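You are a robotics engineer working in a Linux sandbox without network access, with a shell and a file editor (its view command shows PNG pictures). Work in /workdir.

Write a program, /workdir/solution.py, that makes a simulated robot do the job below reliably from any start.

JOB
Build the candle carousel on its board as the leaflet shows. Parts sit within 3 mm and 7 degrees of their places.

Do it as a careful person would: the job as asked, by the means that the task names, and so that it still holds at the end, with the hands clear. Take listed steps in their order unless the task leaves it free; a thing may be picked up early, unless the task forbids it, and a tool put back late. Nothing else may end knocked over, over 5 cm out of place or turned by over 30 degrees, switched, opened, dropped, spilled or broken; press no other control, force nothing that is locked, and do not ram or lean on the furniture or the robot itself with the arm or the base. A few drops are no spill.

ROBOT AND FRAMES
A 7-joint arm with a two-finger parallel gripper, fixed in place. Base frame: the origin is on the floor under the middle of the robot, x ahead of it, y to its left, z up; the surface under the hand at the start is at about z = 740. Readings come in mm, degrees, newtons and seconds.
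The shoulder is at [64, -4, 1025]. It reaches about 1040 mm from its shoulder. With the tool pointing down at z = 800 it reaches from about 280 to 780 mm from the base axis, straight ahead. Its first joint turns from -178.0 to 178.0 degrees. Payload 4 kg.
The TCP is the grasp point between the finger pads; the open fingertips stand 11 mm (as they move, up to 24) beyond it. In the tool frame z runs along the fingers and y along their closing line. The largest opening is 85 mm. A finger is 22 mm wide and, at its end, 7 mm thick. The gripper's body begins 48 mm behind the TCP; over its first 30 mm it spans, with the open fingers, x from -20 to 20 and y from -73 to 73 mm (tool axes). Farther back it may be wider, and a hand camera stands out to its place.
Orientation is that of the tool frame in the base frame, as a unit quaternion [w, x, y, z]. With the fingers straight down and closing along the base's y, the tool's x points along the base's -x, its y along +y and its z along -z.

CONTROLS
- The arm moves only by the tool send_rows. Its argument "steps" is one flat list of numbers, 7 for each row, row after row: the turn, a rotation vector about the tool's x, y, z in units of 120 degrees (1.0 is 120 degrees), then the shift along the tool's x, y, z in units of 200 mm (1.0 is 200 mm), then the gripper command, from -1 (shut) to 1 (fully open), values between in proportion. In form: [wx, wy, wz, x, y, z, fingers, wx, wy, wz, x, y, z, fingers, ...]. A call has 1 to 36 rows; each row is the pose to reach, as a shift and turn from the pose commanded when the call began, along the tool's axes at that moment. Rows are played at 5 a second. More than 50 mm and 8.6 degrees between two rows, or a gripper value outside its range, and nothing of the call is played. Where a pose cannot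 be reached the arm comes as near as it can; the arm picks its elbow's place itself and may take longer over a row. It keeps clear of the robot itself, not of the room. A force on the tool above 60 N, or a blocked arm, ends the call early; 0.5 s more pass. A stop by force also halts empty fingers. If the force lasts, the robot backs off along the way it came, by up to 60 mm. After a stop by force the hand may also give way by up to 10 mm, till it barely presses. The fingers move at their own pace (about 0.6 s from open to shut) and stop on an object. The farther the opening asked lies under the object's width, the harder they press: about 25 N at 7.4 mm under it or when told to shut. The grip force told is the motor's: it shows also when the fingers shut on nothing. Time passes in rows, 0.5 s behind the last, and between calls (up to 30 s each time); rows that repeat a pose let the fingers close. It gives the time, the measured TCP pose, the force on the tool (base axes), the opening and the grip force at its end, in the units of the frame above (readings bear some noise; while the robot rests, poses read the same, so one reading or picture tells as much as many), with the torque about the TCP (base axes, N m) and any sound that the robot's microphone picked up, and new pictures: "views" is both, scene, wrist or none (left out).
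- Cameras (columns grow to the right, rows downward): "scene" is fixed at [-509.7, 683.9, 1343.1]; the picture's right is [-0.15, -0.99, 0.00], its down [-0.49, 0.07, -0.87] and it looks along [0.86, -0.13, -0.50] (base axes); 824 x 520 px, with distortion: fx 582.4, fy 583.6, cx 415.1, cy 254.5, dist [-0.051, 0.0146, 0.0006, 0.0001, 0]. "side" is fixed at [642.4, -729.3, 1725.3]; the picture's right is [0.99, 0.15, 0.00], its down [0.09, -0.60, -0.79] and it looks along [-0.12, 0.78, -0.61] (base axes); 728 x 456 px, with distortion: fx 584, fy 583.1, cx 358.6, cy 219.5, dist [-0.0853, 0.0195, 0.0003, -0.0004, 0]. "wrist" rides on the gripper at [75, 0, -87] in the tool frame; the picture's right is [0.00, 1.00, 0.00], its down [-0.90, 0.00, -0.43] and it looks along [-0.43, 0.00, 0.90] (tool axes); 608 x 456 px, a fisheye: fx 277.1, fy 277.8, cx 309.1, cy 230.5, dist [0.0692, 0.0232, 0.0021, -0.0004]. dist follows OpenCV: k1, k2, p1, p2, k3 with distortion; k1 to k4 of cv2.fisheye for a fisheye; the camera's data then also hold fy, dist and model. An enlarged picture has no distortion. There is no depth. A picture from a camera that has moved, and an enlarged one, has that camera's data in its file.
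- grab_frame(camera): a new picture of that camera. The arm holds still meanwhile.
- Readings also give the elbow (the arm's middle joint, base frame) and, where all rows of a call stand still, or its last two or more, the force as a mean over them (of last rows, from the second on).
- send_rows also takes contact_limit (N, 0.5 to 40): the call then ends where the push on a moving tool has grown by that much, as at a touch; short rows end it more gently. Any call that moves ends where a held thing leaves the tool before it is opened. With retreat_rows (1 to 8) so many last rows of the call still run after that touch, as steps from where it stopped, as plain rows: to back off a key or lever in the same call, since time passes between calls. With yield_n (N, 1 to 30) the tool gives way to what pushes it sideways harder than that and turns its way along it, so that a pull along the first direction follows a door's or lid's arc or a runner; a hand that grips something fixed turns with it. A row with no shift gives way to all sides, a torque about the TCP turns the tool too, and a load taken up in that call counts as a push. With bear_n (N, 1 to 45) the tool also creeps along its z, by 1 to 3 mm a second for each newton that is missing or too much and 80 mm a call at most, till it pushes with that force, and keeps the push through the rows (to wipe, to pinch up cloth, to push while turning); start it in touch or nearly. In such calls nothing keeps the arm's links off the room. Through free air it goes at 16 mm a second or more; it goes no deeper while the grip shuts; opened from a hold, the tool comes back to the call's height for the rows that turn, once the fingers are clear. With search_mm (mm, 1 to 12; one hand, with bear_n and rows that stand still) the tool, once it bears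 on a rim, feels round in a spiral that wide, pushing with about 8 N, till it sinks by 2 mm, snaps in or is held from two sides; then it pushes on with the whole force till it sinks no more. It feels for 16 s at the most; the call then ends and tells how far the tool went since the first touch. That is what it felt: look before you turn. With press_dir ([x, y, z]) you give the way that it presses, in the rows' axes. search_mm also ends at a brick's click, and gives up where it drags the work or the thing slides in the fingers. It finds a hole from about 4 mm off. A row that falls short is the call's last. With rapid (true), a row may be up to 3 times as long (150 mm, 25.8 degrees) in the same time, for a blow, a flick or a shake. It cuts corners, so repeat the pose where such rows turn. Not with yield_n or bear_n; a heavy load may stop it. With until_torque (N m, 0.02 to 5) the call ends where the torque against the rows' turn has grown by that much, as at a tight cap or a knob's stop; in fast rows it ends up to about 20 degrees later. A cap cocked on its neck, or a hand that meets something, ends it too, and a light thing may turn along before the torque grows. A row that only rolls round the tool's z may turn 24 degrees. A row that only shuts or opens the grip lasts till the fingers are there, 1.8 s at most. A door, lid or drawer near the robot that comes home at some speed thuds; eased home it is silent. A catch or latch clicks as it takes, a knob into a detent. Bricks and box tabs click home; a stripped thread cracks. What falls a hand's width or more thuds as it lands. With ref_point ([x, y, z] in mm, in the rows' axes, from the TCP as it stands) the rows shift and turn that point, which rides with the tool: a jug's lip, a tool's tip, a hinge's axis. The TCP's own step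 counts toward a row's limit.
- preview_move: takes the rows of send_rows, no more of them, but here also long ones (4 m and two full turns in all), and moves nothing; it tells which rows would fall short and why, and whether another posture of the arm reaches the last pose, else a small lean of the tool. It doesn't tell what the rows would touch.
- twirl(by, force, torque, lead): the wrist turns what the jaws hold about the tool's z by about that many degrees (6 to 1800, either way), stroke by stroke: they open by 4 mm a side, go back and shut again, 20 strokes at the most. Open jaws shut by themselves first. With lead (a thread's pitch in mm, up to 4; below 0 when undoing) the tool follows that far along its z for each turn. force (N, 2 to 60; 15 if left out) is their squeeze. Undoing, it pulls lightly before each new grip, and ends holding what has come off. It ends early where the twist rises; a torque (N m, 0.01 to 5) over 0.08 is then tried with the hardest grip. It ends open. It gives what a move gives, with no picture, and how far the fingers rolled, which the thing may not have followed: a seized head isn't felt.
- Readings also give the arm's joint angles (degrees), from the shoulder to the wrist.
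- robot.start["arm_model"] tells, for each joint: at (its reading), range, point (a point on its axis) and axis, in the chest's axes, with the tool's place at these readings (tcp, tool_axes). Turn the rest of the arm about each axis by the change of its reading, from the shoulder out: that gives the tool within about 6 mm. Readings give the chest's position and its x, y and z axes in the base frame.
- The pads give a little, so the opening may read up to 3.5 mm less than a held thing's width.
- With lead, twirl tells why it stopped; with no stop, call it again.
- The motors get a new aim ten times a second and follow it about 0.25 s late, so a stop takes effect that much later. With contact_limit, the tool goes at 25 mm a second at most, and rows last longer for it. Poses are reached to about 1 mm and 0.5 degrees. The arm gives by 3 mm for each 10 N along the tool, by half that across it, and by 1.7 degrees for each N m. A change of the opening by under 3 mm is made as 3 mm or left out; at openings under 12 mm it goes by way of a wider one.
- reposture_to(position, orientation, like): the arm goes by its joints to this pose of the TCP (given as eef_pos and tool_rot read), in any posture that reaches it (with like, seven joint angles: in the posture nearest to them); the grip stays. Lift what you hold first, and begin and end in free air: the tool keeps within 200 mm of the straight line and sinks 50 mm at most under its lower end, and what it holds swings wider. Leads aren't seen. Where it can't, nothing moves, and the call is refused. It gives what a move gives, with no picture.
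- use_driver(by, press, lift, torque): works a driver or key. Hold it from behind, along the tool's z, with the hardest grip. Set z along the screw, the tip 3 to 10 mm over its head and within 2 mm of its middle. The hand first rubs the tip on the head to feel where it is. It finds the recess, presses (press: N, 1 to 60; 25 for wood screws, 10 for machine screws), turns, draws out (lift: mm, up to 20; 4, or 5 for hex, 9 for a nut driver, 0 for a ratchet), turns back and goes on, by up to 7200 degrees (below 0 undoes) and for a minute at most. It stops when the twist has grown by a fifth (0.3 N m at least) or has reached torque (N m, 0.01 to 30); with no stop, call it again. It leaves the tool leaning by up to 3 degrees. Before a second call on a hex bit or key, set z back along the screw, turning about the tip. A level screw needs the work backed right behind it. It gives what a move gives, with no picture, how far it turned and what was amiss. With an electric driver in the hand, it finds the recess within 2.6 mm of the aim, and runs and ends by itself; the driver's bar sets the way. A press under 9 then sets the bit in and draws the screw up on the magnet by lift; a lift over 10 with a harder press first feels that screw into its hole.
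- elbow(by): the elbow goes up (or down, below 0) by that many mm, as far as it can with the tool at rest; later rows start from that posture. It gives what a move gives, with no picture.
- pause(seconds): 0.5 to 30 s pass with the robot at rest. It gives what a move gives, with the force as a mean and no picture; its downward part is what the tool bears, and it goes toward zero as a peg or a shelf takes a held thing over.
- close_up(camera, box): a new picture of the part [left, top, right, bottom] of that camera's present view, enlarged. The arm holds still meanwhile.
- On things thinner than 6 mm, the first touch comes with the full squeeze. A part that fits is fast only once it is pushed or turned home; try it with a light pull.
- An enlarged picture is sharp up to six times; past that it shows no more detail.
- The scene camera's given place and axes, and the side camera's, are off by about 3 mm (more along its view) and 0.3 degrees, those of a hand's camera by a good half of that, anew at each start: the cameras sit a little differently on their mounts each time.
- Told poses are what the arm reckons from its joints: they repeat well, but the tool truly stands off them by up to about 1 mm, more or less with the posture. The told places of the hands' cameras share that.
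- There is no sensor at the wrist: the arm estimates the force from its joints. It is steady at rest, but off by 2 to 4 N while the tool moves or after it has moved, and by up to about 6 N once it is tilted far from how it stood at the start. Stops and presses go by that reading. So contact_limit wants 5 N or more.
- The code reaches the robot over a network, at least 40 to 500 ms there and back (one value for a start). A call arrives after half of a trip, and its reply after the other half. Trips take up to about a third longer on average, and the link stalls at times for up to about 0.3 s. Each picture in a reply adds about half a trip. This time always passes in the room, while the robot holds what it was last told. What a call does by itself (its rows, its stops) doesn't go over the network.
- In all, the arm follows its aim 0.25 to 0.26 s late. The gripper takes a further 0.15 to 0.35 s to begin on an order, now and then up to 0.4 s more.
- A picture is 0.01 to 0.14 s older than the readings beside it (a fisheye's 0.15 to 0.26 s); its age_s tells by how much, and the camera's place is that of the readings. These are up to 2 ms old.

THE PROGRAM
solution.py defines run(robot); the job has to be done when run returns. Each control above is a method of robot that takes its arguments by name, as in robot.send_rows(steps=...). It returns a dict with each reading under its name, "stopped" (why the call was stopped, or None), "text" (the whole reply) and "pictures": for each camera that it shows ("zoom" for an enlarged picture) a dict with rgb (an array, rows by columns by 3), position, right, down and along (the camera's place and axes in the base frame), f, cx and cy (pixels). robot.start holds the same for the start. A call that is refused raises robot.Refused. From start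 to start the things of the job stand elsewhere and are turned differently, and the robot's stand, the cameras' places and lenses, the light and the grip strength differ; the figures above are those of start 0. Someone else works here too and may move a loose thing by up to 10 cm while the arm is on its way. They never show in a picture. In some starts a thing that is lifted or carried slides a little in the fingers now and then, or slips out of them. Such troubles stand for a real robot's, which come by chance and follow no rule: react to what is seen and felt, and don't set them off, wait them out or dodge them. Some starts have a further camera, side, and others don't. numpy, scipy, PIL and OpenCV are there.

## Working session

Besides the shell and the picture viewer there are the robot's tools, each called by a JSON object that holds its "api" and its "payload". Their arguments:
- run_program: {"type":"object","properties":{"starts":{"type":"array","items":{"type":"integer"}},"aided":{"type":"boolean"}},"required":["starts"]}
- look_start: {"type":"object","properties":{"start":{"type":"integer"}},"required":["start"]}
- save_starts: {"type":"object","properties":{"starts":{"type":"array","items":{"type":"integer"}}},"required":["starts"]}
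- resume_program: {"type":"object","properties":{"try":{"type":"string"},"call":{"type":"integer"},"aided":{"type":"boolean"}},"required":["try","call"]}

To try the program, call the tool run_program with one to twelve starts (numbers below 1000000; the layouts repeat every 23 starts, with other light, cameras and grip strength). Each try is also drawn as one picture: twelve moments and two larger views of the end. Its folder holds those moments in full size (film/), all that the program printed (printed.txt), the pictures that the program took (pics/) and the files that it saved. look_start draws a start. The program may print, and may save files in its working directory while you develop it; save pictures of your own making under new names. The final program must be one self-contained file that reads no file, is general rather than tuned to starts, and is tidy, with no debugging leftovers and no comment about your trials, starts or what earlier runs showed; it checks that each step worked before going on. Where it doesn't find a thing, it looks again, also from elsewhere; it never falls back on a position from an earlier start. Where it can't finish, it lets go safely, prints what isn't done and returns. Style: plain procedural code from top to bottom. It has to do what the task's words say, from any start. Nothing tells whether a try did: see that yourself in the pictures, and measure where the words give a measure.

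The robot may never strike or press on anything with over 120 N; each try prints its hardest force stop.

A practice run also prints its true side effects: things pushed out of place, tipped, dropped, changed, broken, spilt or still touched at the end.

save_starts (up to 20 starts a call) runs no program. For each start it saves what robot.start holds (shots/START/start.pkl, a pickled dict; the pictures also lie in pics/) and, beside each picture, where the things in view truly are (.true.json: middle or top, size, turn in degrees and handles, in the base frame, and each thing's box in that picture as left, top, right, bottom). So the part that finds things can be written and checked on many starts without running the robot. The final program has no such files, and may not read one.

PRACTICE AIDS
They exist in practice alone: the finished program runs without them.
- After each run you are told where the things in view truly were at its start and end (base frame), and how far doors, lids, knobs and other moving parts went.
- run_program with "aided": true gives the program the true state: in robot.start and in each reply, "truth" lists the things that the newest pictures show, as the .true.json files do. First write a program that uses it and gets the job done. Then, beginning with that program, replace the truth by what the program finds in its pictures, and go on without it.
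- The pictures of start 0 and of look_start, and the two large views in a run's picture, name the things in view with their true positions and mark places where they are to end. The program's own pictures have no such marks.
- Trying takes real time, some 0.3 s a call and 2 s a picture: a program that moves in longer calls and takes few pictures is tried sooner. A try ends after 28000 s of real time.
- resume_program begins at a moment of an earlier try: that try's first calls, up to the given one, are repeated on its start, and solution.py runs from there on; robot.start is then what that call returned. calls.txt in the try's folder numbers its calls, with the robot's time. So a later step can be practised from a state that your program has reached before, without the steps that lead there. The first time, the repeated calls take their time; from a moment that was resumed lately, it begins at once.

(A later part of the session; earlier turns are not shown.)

```bash
cd /workdir && cat src/e_arm.py src/f_plan.py
```

```text
# ---------------------------------------------------------------- the arm

def learn_arm():
    """Link lengths, from the arm's model with all joints turned back to zero."""
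    start = S["robot"].start
    model = start["arm_model"]
    points = np.array(model["point"] + [model["tcp"]], float) + start["chest position"]
    for k in range(6, -1, -1):
        R = spin(unit(model["axis"][k]) * -np.radians(model["at"][k]))
        points[k + 1:] = (points[k + 1:] - points[k]) @ R.T + points[k]
    heights = points[:, 2]
    S["arm"] = dict(shoulder=np.array([*points[0, :2], heights[1]]), side=points[5, 1] - points[0, 1],
                    upper=heights[3] - heights[1], fore=heights[5] - heights[3], hand=heights[7] - heights[5])


def joints_for(T):
    """Joint angles of the elbow-up posture for one tool pose or many; stretched out where the arm is too short."""
    arm = S["arm"]
    upper, fore = arm["upper"], arm["fore"]
    x, y, z = (T[..., :3, 3] - arm["hand"] * T[..., :3, 2] - arm["shoulder"]).T
    out = np.sqrt(np.maximum(x * x + y * y - arm["side"] ** 2, 1.0))
    q4 = np.arccos(np.clip((out * out + z * z - upper ** 2 - fore ** 2) / (2 * upper * fore), -1, 1))
    q1 = np.arctan2(y, x) - np.arctan2(arm["side"], out)
    q2 = np.arctan2(out, z) - np.arctan2(fore * np.sin(q4), upper + fore * np.cos(q4))
    c1, s1, c2, s2 = np.cos(q1), np.sin(q1), np.cos(q2 + q4), np.sin(q2 + q4)
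    forearm = np.array([[c1 * c2, s1 * c2, -s2], [-s1, c1, 0 * c1], [c1 * s2, s1 * s2, c2]])
    M = np.einsum("ij...,...jk->ik...", forearm, T[..., :3, :3])
    q5, q6 = -np.arctan2(M[1, 2], M[0, 2]), np.arccos(np.clip(M[2, 2], -1, 1))
    return np.degrees([q1, q2, 0 * q1, q4, q5, q6, -np.arctan2(-M[2, 1], M[2, 0])])


def tool_for(q):
    arm = S["arm"]
    return (shift(*arm["shoulder"]) @ turn("z", q[0]) @ shift(0, arm["side"], 0) @ turn("y", q[1])
            @ shift(0, 0, arm["upper"]) @ turn("y", q[3]) @ shift(0, 0, arm["fore"]) @ turn("z", -q[4])
            @ turn("y", q[5]) @ turn("z", 180 - q[6]) @ shift(0, 0, arm["hand"]))


def ease(T):
    """How many degrees the nearest joint has left to its working limit at a tool pose."""
    q = joints_for(T)
    return np.min([q[3] - 14, 141 - q[3], 105 - abs(q[4]), q[5] - 14, 113 - q[5], 166 - abs(q[6])], axis=0)


def take_reading(reply):
    w, x, y, z = reply["tool_rot"]
    S["reading"] = reply
    S["tool"] = pose(Rotation.from_quat([x, y, z, w]).as_matrix(), S["offset"] + reply["eef_pos"])
    log("reading", reply["time"], S["tool"][:3, 3], reply["wrist_force"], reply["opening"], reply["grasp_force"], reply["joint angles"], reply["stopped"], [l for l in reply["text"].split("\n") if l.split(":")[0] not in QUIET])  # DBG
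    return reply


def rows_for(start, poses):
    rows = []
    for T in poses:
        step = inverse(start) @ T
        rows += [*np.degrees(rotvec(step[:3, :3])) / 120, *step[:3, 3] / 200, S["width"] / 42.5 - 1]
    return [float(v) for v in rows]


def play(poses, **options):
    """Sends tool poses as rows, in as many calls as needed. False when a call was cut short."""
    while poses:
        count = 1
        while count < min(36, len(poses)) and apart(S["aim"], poses[count])[1] < 160:
            count += 1
        now, poses = poses[:count], poses[count:]
        extra = {k: v for k, v in options.items() if k != "views" or not poses}
        reply = take_reading(S["robot"].send_rows(steps=rows_for(S["aim"], now), **extra))
        distance, degrees = apart(S["tool"], now[-1])
        log("   aim error", (S["tool"][:3, 3] - now[-1][:3, 3]).round(1), round(degrees, 2), len(now), extra)  # DBG
        if reply["stopped"] or distance > 12 or degrees > 4:
            line = [between(a, b, s) for a, b in zip([S["aim"]] + now, now) for s in np.linspace(0, 1, 11)]
            S["aim"] = min(line, key=lambda T: np.dot(apart(T, S["tool"]), (1, 2)))
            if np.dot(apart(S["aim"], S["tool"]), (1, 2)) > 9:
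                S["aim"] = S["tool"]
            return False
        S["aim"] = now[-1]
    return True


def paced(poses, speed, rate=8.0):
    """Rows along a path of poses, at most speed (mm) and rate (degrees) apart, eased at both ends."""
    gaps = [apart(a, b) for a, b in zip(poses, poses[1:])]
    clock = np.r_[0, np.cumsum([max(d / speed, a / rate) + 1e-9 for d, a in gaps])]
    count = int(np.ceil(clock[-1]))
    steps = np.ones(count) if count < 3 else np.r_[0.5, np.ones(count - 1), 0.5]
    rows = []
    for t in np.cumsum(steps) / steps.sum() * clock[-1]:
        k = min(np.searchsorted(clock, t), len(gaps))
        rows.append(between(poses[k - 1], poses[k], (t - clock[k - 1]) / (clock[k] - clock[k - 1])))
    return rows


def move(T, speed=40.0, rest=0, **options):
    """A straight move, then so many rows at rest."""
    return play(paced([S["aim"], T], speed) + [T] * rest, **options)


def set_fingers(width, rest=2):
    S["width"] = float(np.clip(width, 0, 85))
    play([S["aim"]] * rest)


def aim_for(T):
    """The aim that brings the tool to a near pose, allowing for how it stands off its aim now."""
    return T @ inverse(S["tool"]) @ S["aim"]


def sweep(A, B):
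    """Tool poses from A to B with all joints turning evenly."""
    a, b = joints_for(A), joints_for(B)
    if apart(A, S["aim"])[1] < 20:
        a[6] = S["reading"]["joint angles"][6] + wrap(a[6] - S["reading"]["joint angles"][6])
    count = int(max(np.abs(b - a).max() / 10, apart(A, B)[0] / 30)) + 2
    return [A] + [tool_for(a + (b - a) * k / count) for k in range(1, count)] + [B]


# ---------------------------------------------------------------- room for the hand

BACK = 45.0  # how far behind a grip the hand stands before and after it
PICK_TILT, PLACE_TILT = 62.0, 70.0


class Trouble(Exception):
    """A step did not work."""


def others(*these):
    return [t for t in S["things"] if all(t is not this for this in these)]


def loose(kind=None):
    return [t for t in others(S["held"]) if "holds" in t["kind"] and t["seat"] is None
            and (kind is None or t["kind"] is kind)]


def cloud_of(thing):
    return apply(thing["T"], thing["kind"]["cloud"])


def on_board(points):
    return apply(inverse(S["board"]), points)


def ground(points):
    """Height of the base, the board or the table under points."""
    x, y, _ = np.abs(np.moveaxis(on_board(points), -1, 0))
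    level = np.where((x < BOARD[0] + 1) & (y < BOARD[1] + 1), BOARD_TOP, TABLE_TOP)
    return S["board"][2, 3] + np.where(np.hypot(x, y) < 96, 0.0, level)


def obstacles(things, *places):
    """Points on the things and the fixed surroundings, closely spaced near the given places."""
    cloud = np.vstack([S["room"]] + [cloud_of(t) for t in things])
    cloud = cloud[cloud[:, 2] > ground(cloud) + 0.5]
    near = np.zeros(len(cloud), bool)
    for place in places:
        near |= np.linalg.norm(cloud - place, axis=1) < 90
    rim = apply(S["board"], S["rim"])
    return np.vstack([cloud[near], cloud[~near][thinned(cloud[~near], 7.0)], rim])


def swept_boxes(width, spare=0.0, back=0.0):
    """The hand's boxes as it comes in from so far back and shuts by spare, with a margin round its body."""
    boxes, shut = hand_boxes(width + spare), hand_boxes(width)
    boxes[:, [2, 5]] = shut[:, [2, 5]]
    boxes[:, 4] -= back
    boxes[2:5] += [-1, 1, 0, 1, 0, 1]
    boxes[5:] += [-3, 3, 0, 3, -3, 3]
    boxes[5:, 2] = -50
    return boxes


def hand_gap(T, boxes, cloud):
    """How far the points lie from the hand at T, up to 25 mm."""
    P = (cloud - T[:3, 3]) @ T[:3, :3]
    P[:, 1] = np.abs(P[:, 1])
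    P = P[(P[:, 2] < 50) & (P[:, 1] < 105) & (np.abs(P[:, 0] - 22) < 105)][:, None]
    return np.maximum(boxes[:, ::2] - P, P - boxes[:, 1::2]).max(2).min(initial=25.0)


def ground_gap(tools, boxes):
    """How far the hand stands over the ground, for one tool pose or many."""
    corners = np.array([(b[i], side * b[3], b[5]) for b in boxes for i in (0, 1) for side in (1, -1)])
    points = corners @ np.swapaxes(tools[..., :3, :3], -1, -2) + tools[..., None, :3, 3]
    return (points[..., 2] - ground(points)).min(-1)


def crowding(gap, wanted):
    return np.where(gap < 0.8, np.inf, 2.0 * np.clip(1 - gap / wanted, 0, 1) ** 2)


# ---------------------------------------------------------------- choosing grips

def likenesses(kind):
    """The turns that bring a part onto itself."""
    return np.array(kind["twins"] if kind["count"] else [turn("z", a) for a in range(0, 360, 15)])


def grips_of(kind):
    """The ways to hold a part: the tool's pose in the part's frame, the width held and a cost."""
    if "grips" in kind:
        return kind["grips"]
    grips, sparse = [], kind["cloud"][::len(kind["cloud"]) // 60 + 1]
    for hold, a, side in itertools.product(kind["holds"], range(0, 360, 15), (1, -1)):
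        width, y, z = hold["width"], side * hold["axis"], spin(hold["axis"] * np.radians(a)) @ X_AXIS
        R = np.c_[np.cross(y, z), y, z]
        if kind["round"] and side < 0 and hold["axis"] is Y_AXIS:
            continue
        flat = hold["points"] @ R
        pads = swept_boxes(width)[:2] + [-1, 1, 0.7, 0, 0, 1]
        rest = np.vstack([swept_boxes(width)[2:], swept_boxes(width + 5, 5, BACK)])
        for depth, aside in itertools.product((5, 6.5, 8, 9.5, 12, 15, 20), (0, -5, 5)):
            tip, x = flat[:, 2].min() + depth, flat[:, 0].mean() + aside
            under = flat[(np.abs(flat[:, 0] - x) < 9.5) & (flat[:, 2] < tip - 1.4)]
            spread = np.linalg.norm(np.ptp(under, axis=0)) if len(under) else 0
            G = pose(R, R @ [x, flat[:, 1].mean(), tip - tip_reach(width)])
            if spread < 3.5 or hand_gap(G, pads, kind["cloud"]) < 0 or hand_gap(G, rest, kind["cloud"]) < 0.3:
                continue
            end_on = kind["count"] == 0 and angle(apply(G, S["eye"][:3, 3]), UP) < 14
            hidden = behind_hand(dict(told=G @ S["eye"], tool=G, opening=width), sparse).mean()
            cost = (hold["cost"] + 5 / (1 + spread) + 0.05 * abs(under[:, 0].mean() - x) + 1.5 * end_on + 5 * max(0, hidden - 0.5)
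                    + 0.15 * max(0, 5 - (tip - under[:, 2].mean())))
            turns = range(0, 360 // kind["count"], 15) if kind["count"] > 2 else [0]
            grips += [dict(G=turn("z", t) @ G, width=width, cost=cost) for t in turns]
    kind["grips"] = grips
    return grips


def tilt_cost(down, most):
    """down: the downward part of the tool's z."""
    tilt = np.degrees(np.arccos(np.clip(down, -1, 1)))
    return np.where(tilt > most, np.inf, (tilt / 45) ** 2)


def best_stand(grip, poses, extra, cloud, rise, most, bound=30.0):
    """Of the poses of a part, the one at which the hand can best take it or leave it with this grip.
    Gives the cost, the pose's index and the spare opening; None where none is under the bound."""
    tools, width = poses @ grip["G"], grip["width"]
    costs = extra + tilt_cost(-tools[:, 2, 2], most)
    open_ones = np.flatnonzero(costs < bound)
    tools, costs = tools[open_ones], costs[open_ones]
    slack = np.min([ease(T) for T in (tools, tools @ shift(0, 0, -BACK), moved(tools, rise * UP))], axis=0)
    costs += np.where(slack < 0, np.inf, 1.5 * np.clip(1 - slack / 20, 0, 1) ** 2) + np.abs(joints_for(tools)[6]) / 500
    best = None
    for spare, surcharge in ((10.0, 0.0), (5.0, 0.6)):
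        boxes, shut = swept_boxes(width, spare, BACK), swept_boxes(width)
        least = costs + surcharge + crowding(ground_gap(tools, boxes), 4.0)
        for k in np.argsort(least):
            if least[k] > bound - 0.05:
                break
            gap = hand_gap(tools[k], boxes, cloud)
            for dz in (10, 22, 38, 60):
                if least[k] + crowding(gap, 7.0) < bound:
                    gap = min(gap, hand_gap(moved(tools[k], dz * UP), shut, cloud))
            if least[k] + crowding(gap, 7.0) < bound:
                bound = least[k] + crowding(gap, 7.0)
                best = (bound, open_ones[k], spare)
    return best


def taken_as(thing):
    """Poses (pose, cost) as which a part can be taken: a round one with its y level, and a vane
    also a little rolled, since the fingers roll its block square as they shut."""
    T = thing["T"]
    if thing["kind"]["name"] == "vane":
        return [(T @ shift(0, 0, 6) @ turn("x", a) @ shift(0, 0, -6), abs(a) / 8) for a in (0, -12, 12, -24, 24)]
    return [(T if thing["kind"]["count"] else T @ turn("z", heading(T[2])), 0.0)]


def spread_out(kind, targets):
    """Poses and costs of the targets (pose, cost) in all turns that look alike."""
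    twins = likenesses(kind)
    return np.concatenate([T @ twins for T, _ in targets]), np.repeat([cost for _, cost in targets], len(twins))


def plan_move(thing, targets, things, rise=30.0):
    """The best way to take a part and leave it at one of the targets (pose, cost); None where there is none."""
    if not targets:
        return None
    kind, grips = thing["kind"], grips_of(thing["kind"])
    (starts, surcharge), (ends, extra) = spread_out(kind, taken_as(thing)), spread_out(kind, targets)
    pointing, own = np.array([g["G"][:3, 2] for g in grips]), np.array([g["cost"] for g in grips])
    taking = (tilt_cost(-pointing @ starts[:, 2, :3].T, PICK_TILT) + surcharge).min(1)
    leaving = (tilt_cost(-pointing @ ends[:, 2, :3].T, PLACE_TILT) + extra).min(1)
    plan, bound, cloud = None, 30.0, None
    for i in np.argsort(own + taking + leaving):
        if own[i] + taking[i] + leaving[i] > bound - 0.2:
            break
        if cloud is None:
            cloud = obstacles(things, middle_of(thing), thing["T"][:3, 3], *[T[:3, 3] for T, _ in targets])
        take = best_stand(grips[i], starts, surcharge, cloud, 30.0, PICK_TILT, bound - own[i] - leaving[i])
        leave = take and best_stand(grips[i], ends, extra, cloud, rise, PLACE_TILT, bound - own[i] - take[0])
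        if leave:
            bound = own[i] + take[0] + leave[0]
            plan = dict(grips[i], cost=bound, tool=starts[take[1]] @ grips[i]["G"], spare=take[2])
            plan.update(place=ends[leave[1]] @ grips[i]["G"], parts=(own[i], take[0], leave[0]))  # DBG
    return plan


def can_take(thing, things):
    return plan_move(thing, taken_as(thing), things) is not None


def free_places(thing, rests=None):
    """Steady poses (pose, cost) for a part on clear stretches of the board, in easy reach."""
    kind, B = thing["kind"], S["board"]
    taken = cKDTree(on_board(np.vstack([cloud_of(t)[::3] for t in others(thing)] + S["blocked"][-2:]))[:, :2])
    spots = np.stack(np.meshgrid(np.arange(-350, 351, 14.0), np.arange(-140, 141, 14.0), [BOARD_TOP]), -1).reshape(-1, 3)
    bother = (np.abs(np.linalg.norm((apply(B, spots) - S["arm"]["shoulder"])[:, :2], axis=1) - 500) / 8
              + np.linalg.norm(spots - on_board(middle_of(thing)), axis=1) / 40)
    places = []
    for rest in rests or kind["rests"][kind["name"] == "tree":]:
        usual = min(angle(rest[2, :3], up) for up in kind["ups"]) < 20
        on_end = abs(rest[2, 2 * kind["round"]]) > 0.99 and kind["name"] in ("post", "beam", "vane")
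        for yaw in [0] if kind["round"] and abs(rest[2, 2]) > 0.99 else range(0, 360, 45):
            T = turn("z", yaw) @ rest @ shift(*-kind["shape"]["middle"])
            T = moved(T, -apply(T, kind["shape"]["corners"])[:, 2].min() * UP)
            points = apply(T, kind["cloud"])
            points = spots[:, None, :2] + points[thinned(points[:, :2], 12.0), :2]
            room = taken.query(points)[0].min(1) * (np.abs(points) < np.subtract(BOARD, 8)).all((1, 2))
            k = np.argmax(np.where(room > 10, np.minimum(room, 50) - bother, -np.inf))
            if room[k] > 10 and (rests or not on_end):
                places.append((B @ moved(T, spots[k]), 2.0 * (not usual) + max(0, 40 - room[k]) / 30))
    return places


def ways_on(thing, seat):
    """Places to lay a part down: first those from which one move takes it to its seat, then two, then three."""
    places, targets, rise = free_places(thing), [(goal_of(seat), 0.0)], thing["kind"]["sink"] + 15.0
    for _ in range(3):
        plans = [plan_move(dict(thing, T=T), targets, others(thing), rise) for T, _ in places]
        targets, rise = [(T, cost + plan["cost"]) for (T, cost), plan in zip(places, plans) if plan], 30.0
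        places = [place for place, plan in zip(places, plans) if not plan]
        yield targets


def in_the_way(kind, T, but):
    """Loose parts that lie on top of a part at this pose, or in it."""
    points = apply(T, kind["cloud"])
    column = cKDTree(points[:, :2])
    found = []
    for other in loose():
        cloud = cloud_of(other)
        distance, k = column.query(cloud[:, :2], distance_upper_bound=2.0)
        over = cloud[np.isfinite(distance), 2] - points[k[np.isfinite(distance)], 2]
        if other is not but and len(over) > 8 and np.median(over) > 0:
            found.append(other)
    return found


# ---------------------------------------------------------------- going from place to place

def room_at(T, cloud, tree):
    """How much room the hand and what it holds have at a tool pose."""
    boxes = swept_boxes(max(S["width"], S["reading"]["opening"]))
    gap = min(hand_gap(T, boxes, cloud), ground_gap(T, boxes))
    if S["held"]:
        points = S["held"]["kind"]["cloud"]
        points = apply(T @ S["grip"], points[::len(points) // 150 + 1])
        gap = min(gap, tree.query(points, distance_upper_bound=25)[0].min() - 2, (points[:, 2] - ground(points)).min())
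    return gap


def way_up(T, level, cloud, tree):
    """A pose at about that height which a straight move from T reaches with room to spare."""
    least = min(room_at(T, cloud, tree) - 1.5, 5.0)
    outward = unit((T[:3, 3] - S["arm"]["shoulder"]) * [1, 1, 0])
    for way, out in itertools.product((UP, UP - T[:3, 2], -T[:3, 2]), (0, -25, 25, -60, 60, -110)):
        top = moved(T, way * max(level - T[2, 3], 0) / max(way[2], 0.3) + out * outward)
        shares = np.linspace(1, 0, int(apart(T, top)[0] / 12) + 1, endpoint=False)
        if ease(top) > -3 and all(room_at(between(T, top, s), cloud, tree) > least for s in shares):
            return top
    return None


def travel(B, **options):
    """Goes up, across and down to a tool pose, no higher than is needed to pass everything."""
    A = S["aim"]
    cloud = obstacles(others(S["held"]), A[:3, 3], B[:3, 3])
    tree = cKDTree(cloud)
    for level in np.arange(min(A[2, 3], B[2, 3]), S["board"][2, 3] + 480, 25):
        a, b = way_up(A, level, cloud, tree), way_up(B, level, cloud, tree)
        if a is not None and b is not None and all(room_at(T, cloud, tree) > 16 for T in sweep(a, b)):
            break
    else:
        raise Trouble("no clear way for the hand")
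    speed = 32.0 if S["held"] else 45.0
    log("travel", A[:3, 3], B[:3, 3], level, joints_for(B))  # DBG
    rows = paced([A, a], 25.0) + paced(sweep(a, b), speed) + [b] + paced([b, B], 25.0) + [B] * 2
    if not play(rows, **options):
        raise Trouble("the hand was stopped on its way")
    if np.dot(apart(S["aim"], S["tool"]), (1, 2)) > 3.0:
        S["aim"] = between(S["aim"], S["tool"], 0.7)
    if abs(S["reading"]["joint angles"][2]) > 20:
        take_reading(S["robot"].elbow(by=200))
        play([S["aim"]] * 2, **options)


def viewpoint(points, distance, unlike=(), skip=None, lean=0.0, least=0.0):
    """A tool pose from which the hand camera sees the points well, and from another side than from
    the places in unlike. lean: the wanted angle between the line of sight and the vertical.
    least: the lowest height for the TCP."""
    middle = (points.min(0) + points.max(0)) / 2
    points = points[::len(points) // 40 + 1]
    near = [t for t in others(skip) if "holds" in t["kind"] and np.linalg.norm(middle_of(t) - middle) < 220]
    ahead = turn("x", 180) @ turn("y", 8) @ shift(*-S["eye"][:3, 3])
    rolls = np.array([turn("z", a) @ ahead for a in range(0, 360, 20)])
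    now = joints_for(S["aim"])[:, None]
    tools, costs = [], []
    for tilt, bearing in [(0, 0)] + list(itertools.product((17, 34, 48), range(0, 360, 40))):
        out = turn("z", bearing)[:3, :3] @ turn("y", tilt)[:3, 2]
        eye = pose(swing(UP, out), middle + distance * out)
        hidden = behind_things(dict(told=eye), points, near).mean()
        alike = sum(max(0, 33 - angle(out, other - middle)) for other in unlike)
        T = eye @ rolls
        slack = ease(T)
        tools.append(T)
        costs.append(4 * hidden + alike / 8 + (abs(tilt - lean) / 35) ** 2 + np.abs(joints_for(T) - now).max(0) / 120
                     + np.where((slack < 2) | (T[:, 2, 3] < least), np.inf, np.clip(1 - slack / 20, 0, 1)))
    tools, costs = np.concatenate(tools), np.concatenate(costs)
    cloud, boxes = obstacles(others(S["held"])), swept_boxes(max(S["width"], S["reading"]["opening"]))
    for k in np.argsort(costs)[:np.isfinite(costs).sum()]:
        if min(hand_gap(tools[k], boxes, cloud), ground_gap(tools[k], boxes)) > 20:
            return tools[k]
    raise Trouble("no place to look from")
```

```bash
cd /workdir && cat src/g_look.py
```

```text
# ---------------------------------------------------------------- looking

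def wide_view(reply=None):
    reply = reply or S["robot"].grab_frame(camera="wrist")
    return make_view(reply["pictures"]["wrist"], S["tool"], S["reading"]["opening"])


def close_view(points, margin=10):
    """An enlarged picture of the part of the hand camera's view that holds the points."""
    pixels = project(dict(S["lens"], told=S["tool"] @ S["eye"]), points)
    size = S["lens"]["size"]
    low, high = np.clip(pixels.min(0), 0, size), np.clip(pixels.max(0), 0, size)
    half = int(np.clip((high - low).max() * 0.54 + margin, 45, 200))
    middle = np.clip((low + high) / 2, half + 1, size - half - 1).astype(int)
    reply = S["robot"].close_up(camera="wrist", box=[int(v) for v in (*(middle - half), *(middle + half))])
    return make_view(reply["pictures"]["zoom"], S["tool"], S["reading"]["opening"])


def around(point, radius):
    return lambda points: np.linalg.norm((points - point)[:, :2], axis=1) < radius


def on_table(points):
    x, y, _ = on_board(points).T
    return (np.abs(x - 20) < 500) & (y > -215) & (y < 340)


def sight_base(view):
    """A rough pose of the base, from a view with the hand above the table."""
    found = detect(S["kinds"]["base"], [view], [], around(S["tool"][:3, 3], 420), S["table"] - TABLE_TOP + BOARD_TOP)
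    return found[0]["T"] if found and found[0]["score"] > 0.6 else None


def align_readings(views):
    """Finds the camera's told place on the tool, and by how much the tool's readings stand off the camera's."""
    A = np.vstack([np.c_[v["tool"][:3, :3], np.eye(3, 2)] for v in views])
    x = np.linalg.lstsq(A, np.concatenate([v["told"][:3, 3] - v["tool"][:3, 3] for v in views]), rcond=None)[0]
    turns = Rotation.from_matrix([v["tool"][:3, :3].T @ v["told"][:3, :3] for v in views])
    S["eye"], S["offset"] = pose(turns.mean().as_matrix(), x[:3]), np.r_[x[3:], 0]
    S["aim"], S["tool"] = moved(S["aim"], S["offset"]), moved(S["tool"], S["offset"])
    log("eye", x)  # DBG


def find_base():
    """Finds the base, and with it the board and the true place of the hand camera."""
    home, kind = S["aim"], S["kinds"]["base"]
    T = sight_base(S["lens"])
    for swivel, roll in ((0, 150), (-25, 0), (25, 0), (-50, 0), (50, 0)):
        if T is None:
            tool = turn("z", swivel) @ home @ turn("z", roll)
            play(paced(sweep(S["aim"], tool), 45) + [tool] * 2)
            T = sight_base(wide_view())
    if T is None:
        raise Trouble("the base was not found")
    top = np.r_[T[:2, 3], S["table"] - TABLE_TOP]
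    outward, views = heading(top - S["arm"]["shoulder"]), []
    for roll, tilt in ((150, 0), (90, 20), (0, 0), (-90, 20)):
        tool = shift(*top) @ turn("z", outward + roll) @ turn("y", -tilt) @ turn("x", 180) @ shift(-15, 0, -185)
        play(paced(sweep(S["aim"], tool), 45) + [tool] * 3)
        views.append(close_view(apply(T, kind["shape"]["corners"]), 14))
    align_readings(views + [S["lens"]])
    T = fit(kind, shift(*top) @ turn("z", heading(T[:3, 0])), views, (), 9, (9, 9, 9, 0.1, 0.1, 5), 1.0)[0]
    T = turned_to_marks(kind, T, views)
    base = dict(kind=kind, T=T if T[:3, 1] @ (top - S["arm"]["shoulder"]) > 0 else T @ turn("z", 180), seat=None)
    share = calibrate(base, views)
    log("base", base["T"][:3, 3], heading(base["T"][:3, 0]), share, S["mount"][:3, 3], np.degrees(rotvec(S["mount"][:3, :3])))  # DBG
    keep("base", views, [base])  # DBG
    if share < 0.3:
        raise Trouble("the base could not be measured")
    S["base"], S["board"], S["things"] = base, base["T"], [base, dict(kind=S["kinds"]["racks"], T=base["T"], seat=None)]
    board = apply(base["T"], np.vstack([circle(r, BOARD_TOP) for r in (112, 125)]))
    pixels = [project(v, board[in_sight(v, board)]).astype(int) for v in views]
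    grey = np.median(np.vstack([v["levels"][0][p[:, 1], p[:, 0]] for v, p in zip(views, pixels)]), axis=0)
    S["grey"] = np.float32(180 * np.clip(grey / grey.mean(), 0.92, 1.08))


def find_leaflet(views):
    """Points on the leaflet, which leans away from its lower edge on the table behind the board."""
    grid = np.stack(np.meshgrid(np.arange(-650, 450, 5.0), np.arange(175, 400, 5.0), [TABLE_TOP]), -1)[:, :, 0]
    points = apply(S["board"], grid.reshape(-1, 3))
    votes = np.zeros(len(points))
    for view in views:
        seen = np.flatnonzero(in_sight(view, points))
        seen = seen[~behind_things(view, points[seen], loose())]
        paper = read_map(view, METAL, project(view, points[seen])) * read_map(view, WHITE, project(view, points[seen]))
        votes[seen] += np.where(paper > 0.35, 1, -read_map(view, BLUE, project(view, points[seen])))
    paper = cv2.morphologyEx(np.uint8(votes > 0).reshape(grid.shape[:2]), cv2.MORPH_CLOSE, np.ones((7, 7)))
    paper = cv2.morphologyEx(paper, cv2.MORPH_OPEN, np.ones((6, 12)))
    edge = grid[paper.argmax(0), np.arange(paper.shape[1])][paper.any(0)]
    return apply(S["board"], (edge[:, None] + np.outer(np.arange(0, 285, 6), [0, 0.42, 1])).reshape(-1, 3))


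def in_racks(kind):
    """Poses at which a part may stand in its rack."""
    B = S["board"]
    return {"post": [B @ shift(x, 116, -9) for x in (170, 235, 300)],
            "vane": [B @ shift(-125.7 - 46 * k, 35, -1.5) @ turn("z", 90) @ turn("y", 2) for k in range(6)]}.get(kind["name"], [])


def lacking(kind):
    return kind["number"] - sum(t["kind"] is kind for t in S["things"])


def add_found(kind, views, allowed, any_way, guesses=(), least=0.55):
    """Looks in the views for parts of a kind that are not known yet."""
    if lacking(kind):
        found = detect(kind, views, S["things"], allowed, S["board"][2, 3] + BOARD_TOP, guesses, any_way)
        found = [t for t in found if t["score"] > least and (cloud_of(t)[:, 2] - ground(cloud_of(t))).min() > -16]
        log("found", kind["name"], any_way, [(on_board(middle_of(t)).round(), round(t["score"], 2)) for t in found])  # DBG
        S["things"] += found[:lacking(kind)]


def survey(rows=(-90, 150)):
    """Looks over the whole work place and lists the loose parts."""
    B, views = S["board"], []
    S["things"] = [t for t in others(*[t for t in loose() if t["score"] < 0.7])]
    places = [(x, rows[0]) for x in (390, 210, 30, -150, -330)] + [(x, rows[1]) for x in (-330, -150, 30, 210, 390)]
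    for x, y in places + [(280, rows[1] + 90)]:
        point = apply(B, [x, y, BOARD_TOP])
        try:
            travel(viewpoint(point[None], 330, lean=17.0 * (y > 0), least=B[2, 3] + 175), views="wrist")
            views.append(wide_view(S["reading"]))
        except Trouble as trouble:
            print("No view of one part of the table:", trouble)
    kinds = [k for k in S["kinds"].values() if "holds" in k]
    for kind in kinds:
        add_found(kind, views, on_table, False, in_racks(kind), 0.66)
    for kind in kinds:
        add_found(kind, views, on_table, True, least=0.45)
    S["room"] = find_leaflet(views)
    keep("survey", views, S["things"])  # DBG


def search_near(kind, point):
    """Looks for a missing part round the place where it was last."""
    point, views = np.r_[point[:2], ground(point)], []
    for _ in range(3):
        travel(viewpoint(point[None], 270, [camera(v)[:3, 3] for v in views], lean=17.0), views="wrist")
        views.append(wide_view(S["reading"]))
    keep_track(views)
    add_found(kind, views, around(point, 260), True)
    keep("search", views, S["things"])  # DBG


def keep_track(views):
    """Follows the loose parts that the views show in other places than before."""
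    for thing in loose():
        near, known = best_views(views, middle_of(thing)), S["things"]
        if near and filled(thing["kind"], thing["T"], near, others(thing)) < 0.3:
            S["things"] = others(thing)
            add_found(thing["kind"], views, around(middle_of(thing), 160), True, [thing["T"]], 0.66)
            log("not in its place", thing["kind"]["name"], on_board(middle_of(thing)), len(S["things"]) - len(known))  # DBG
            if len(S["things"]) < len(known):
                S["things"] = known


def rivals(thing, views):
    """Poses that a part's pose is easily mistaken for."""
    kind, T = thing["kind"], thing["T"]
    if kind["name"] == "tealight":
        top = apply(T, [0, 0, 18])
        sights = [unit(camera(v)[:3, 3] - top) for v in views]
        ups = [2 * (T[:3, 2] @ d) * d - T[:3, 2] for d in sights] + [UP]
        return [pose(swing(UP, up), top - 18 * up) for up in ups]
    about = shift(*kind["shape"]["middle"])
    turns = {"vane": [turn("x", a) for a in range(40, 360, 40)], "post": [turn("x", 180)]}.get(kind["name"], [])
    return [T @ about @ R @ inverse(about) for R in turns]


def inspect(thing):
    """Measures a loose part from two sides. Gives the close views; raises where it is not there."""
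    kind, points = thing["kind"], cloud_of(thing)
    close, wide = [], []
    for count in range(3):
        eyes = [camera(v)[:3, 3] for v in close]
        travel(viewpoint(points, 160 + kind["shape"]["radius"], eyes, thing, 17.0), views="wrist")
        wide.append(wide_view(S["reading"]))
        close.append(close_view(points, 22))
        if count == 0:
            continue
        best = judged(kind, thing["T"], close, others(thing), 8.0)
        for T in rivals(best if best["score"] > 0.3 else thing, close) if best["score"] < 0.85 else []:
            best = max(best, judged(kind, T, close, others(thing), 8.0), key=lambda t: t["score"])
        best["T"], share = fit(kind, best["T"], close, others(thing), 2.0)
        log("inspect", kind["name"], on_board(middle_of(best)), "tilt", angle(best["T"][:3, 2], UP), "score", best["score"], share, "moved", gap(kind, thing["T"], best["T"]))  # DBG
        keep("inspect", close, others(thing) + [best])  # DBG
        if best["score"] > 0.72 or best["score"] < 0.3:
            break
    if best["score"] > 0.55:
        thing.update(T=best["T"], score=best["score"])
        known, S["held"] = S["held"], thing
        keep_track(wide)
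        S["held"] = known
        return close
    S["things"], S["last"][kind["name"]] = others(thing), middle_of(thing)
    keep_track(wide)
    add_found(kind, wide, around(middle_of(thing), 160), True)
    keep("lost", wide, S["things"])  # DBG
    raise Trouble(f"the {kind['name']} is not where it was seen")


def hand_empty():
    return S["reading"]["opening"] < 2.0 or S["reading"]["grasp_force"] < 2.0


def check_hold():
    if hand_empty():
        raise Trouble(f"the {S['held']['kind']['name']} has slipped out of the fingers")


def measure_held():
    """Measures how the part sits in the fingers, where it may have slid down or turned between the
    pads. False where that can't be made out."""
    check_hold()
    kind = S["held"]["kind"]
    view = close_view(apply(S["tool"] @ S["grip"], kind["cloud"]), 14)
    if "squeeze" in kind:
        edges = kind["shape"]["edges"].copy()
        edges[:, 1] *= min(1.0, (S["reading"]["opening"] + 0.2) / S["hold"])
        kind = dict(kind, shape=dict(kind["shape"], edges=edges))
    level = turn("y", np.degrees(np.arctan2(S["tool"][2, 0], -S["tool"][2, 2])))
    own = dict(view, told=level @ S["eye"], tool=level)
    pads = shift(0, 0, tip_reach(S["hold"]) - 6)
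    slides = [shift(x, 0, z) @ level for x, z in ((0, 0), (0, 0), (0, 6), (5, 2), (-5, 2), (0, 12))]
    slides += [level @ pads @ turn("y", a) @ inverse(pads) for a in (-10, 10, -22, 22, -40, 40)]
    best = (0.0, S["grip"])
    for k, slide in enumerate(slides):
        swings = 1.5 if kind["shape"]["radius"] > 50 else 0.3
        reach, give = (4.0, (0.6, 1, 2.5, 1, 3, 1)) if k else (3.0, (0.15, 1, 1.5, swings, swings, swings))
        T, share = fit(kind, slide @ S["grip"], [own], (), reach, give, 0.05, about=(level @ pads)[:3, 3])
        T, share = fit(kind, T, [own], (), 1.0, (0.4, 0.4, 0.8, 1, 1.5, 1), 0.05, about=(level @ pads)[:3, 3])
        score = share * min(filled(kind, T, [own]) / 0.7, 1) - 0.08 * (k > 0)
        best = max(best, (score, inverse(level) @ T, k), key=lambda b: b[0])
        if best[0] > 0.72:
            break
    log("held", kind["name"], "score", best[0], best[2:], "tip moved", best[1][:3, 3] - S["grip"][:3, 3], np.degrees(rotvec(best[1][:3, :3] @ S["grip"][:3, :3].T)))  # DBG
    keep("held", [view], [dict(kind=kind, T=view["told"] @ inverse(S["eye"]) @ best[1], score=best[0])])  # DBG
    if best[0] > 0.4:
        S["grip"] = best[1]
    return best[0] > 0.4
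```

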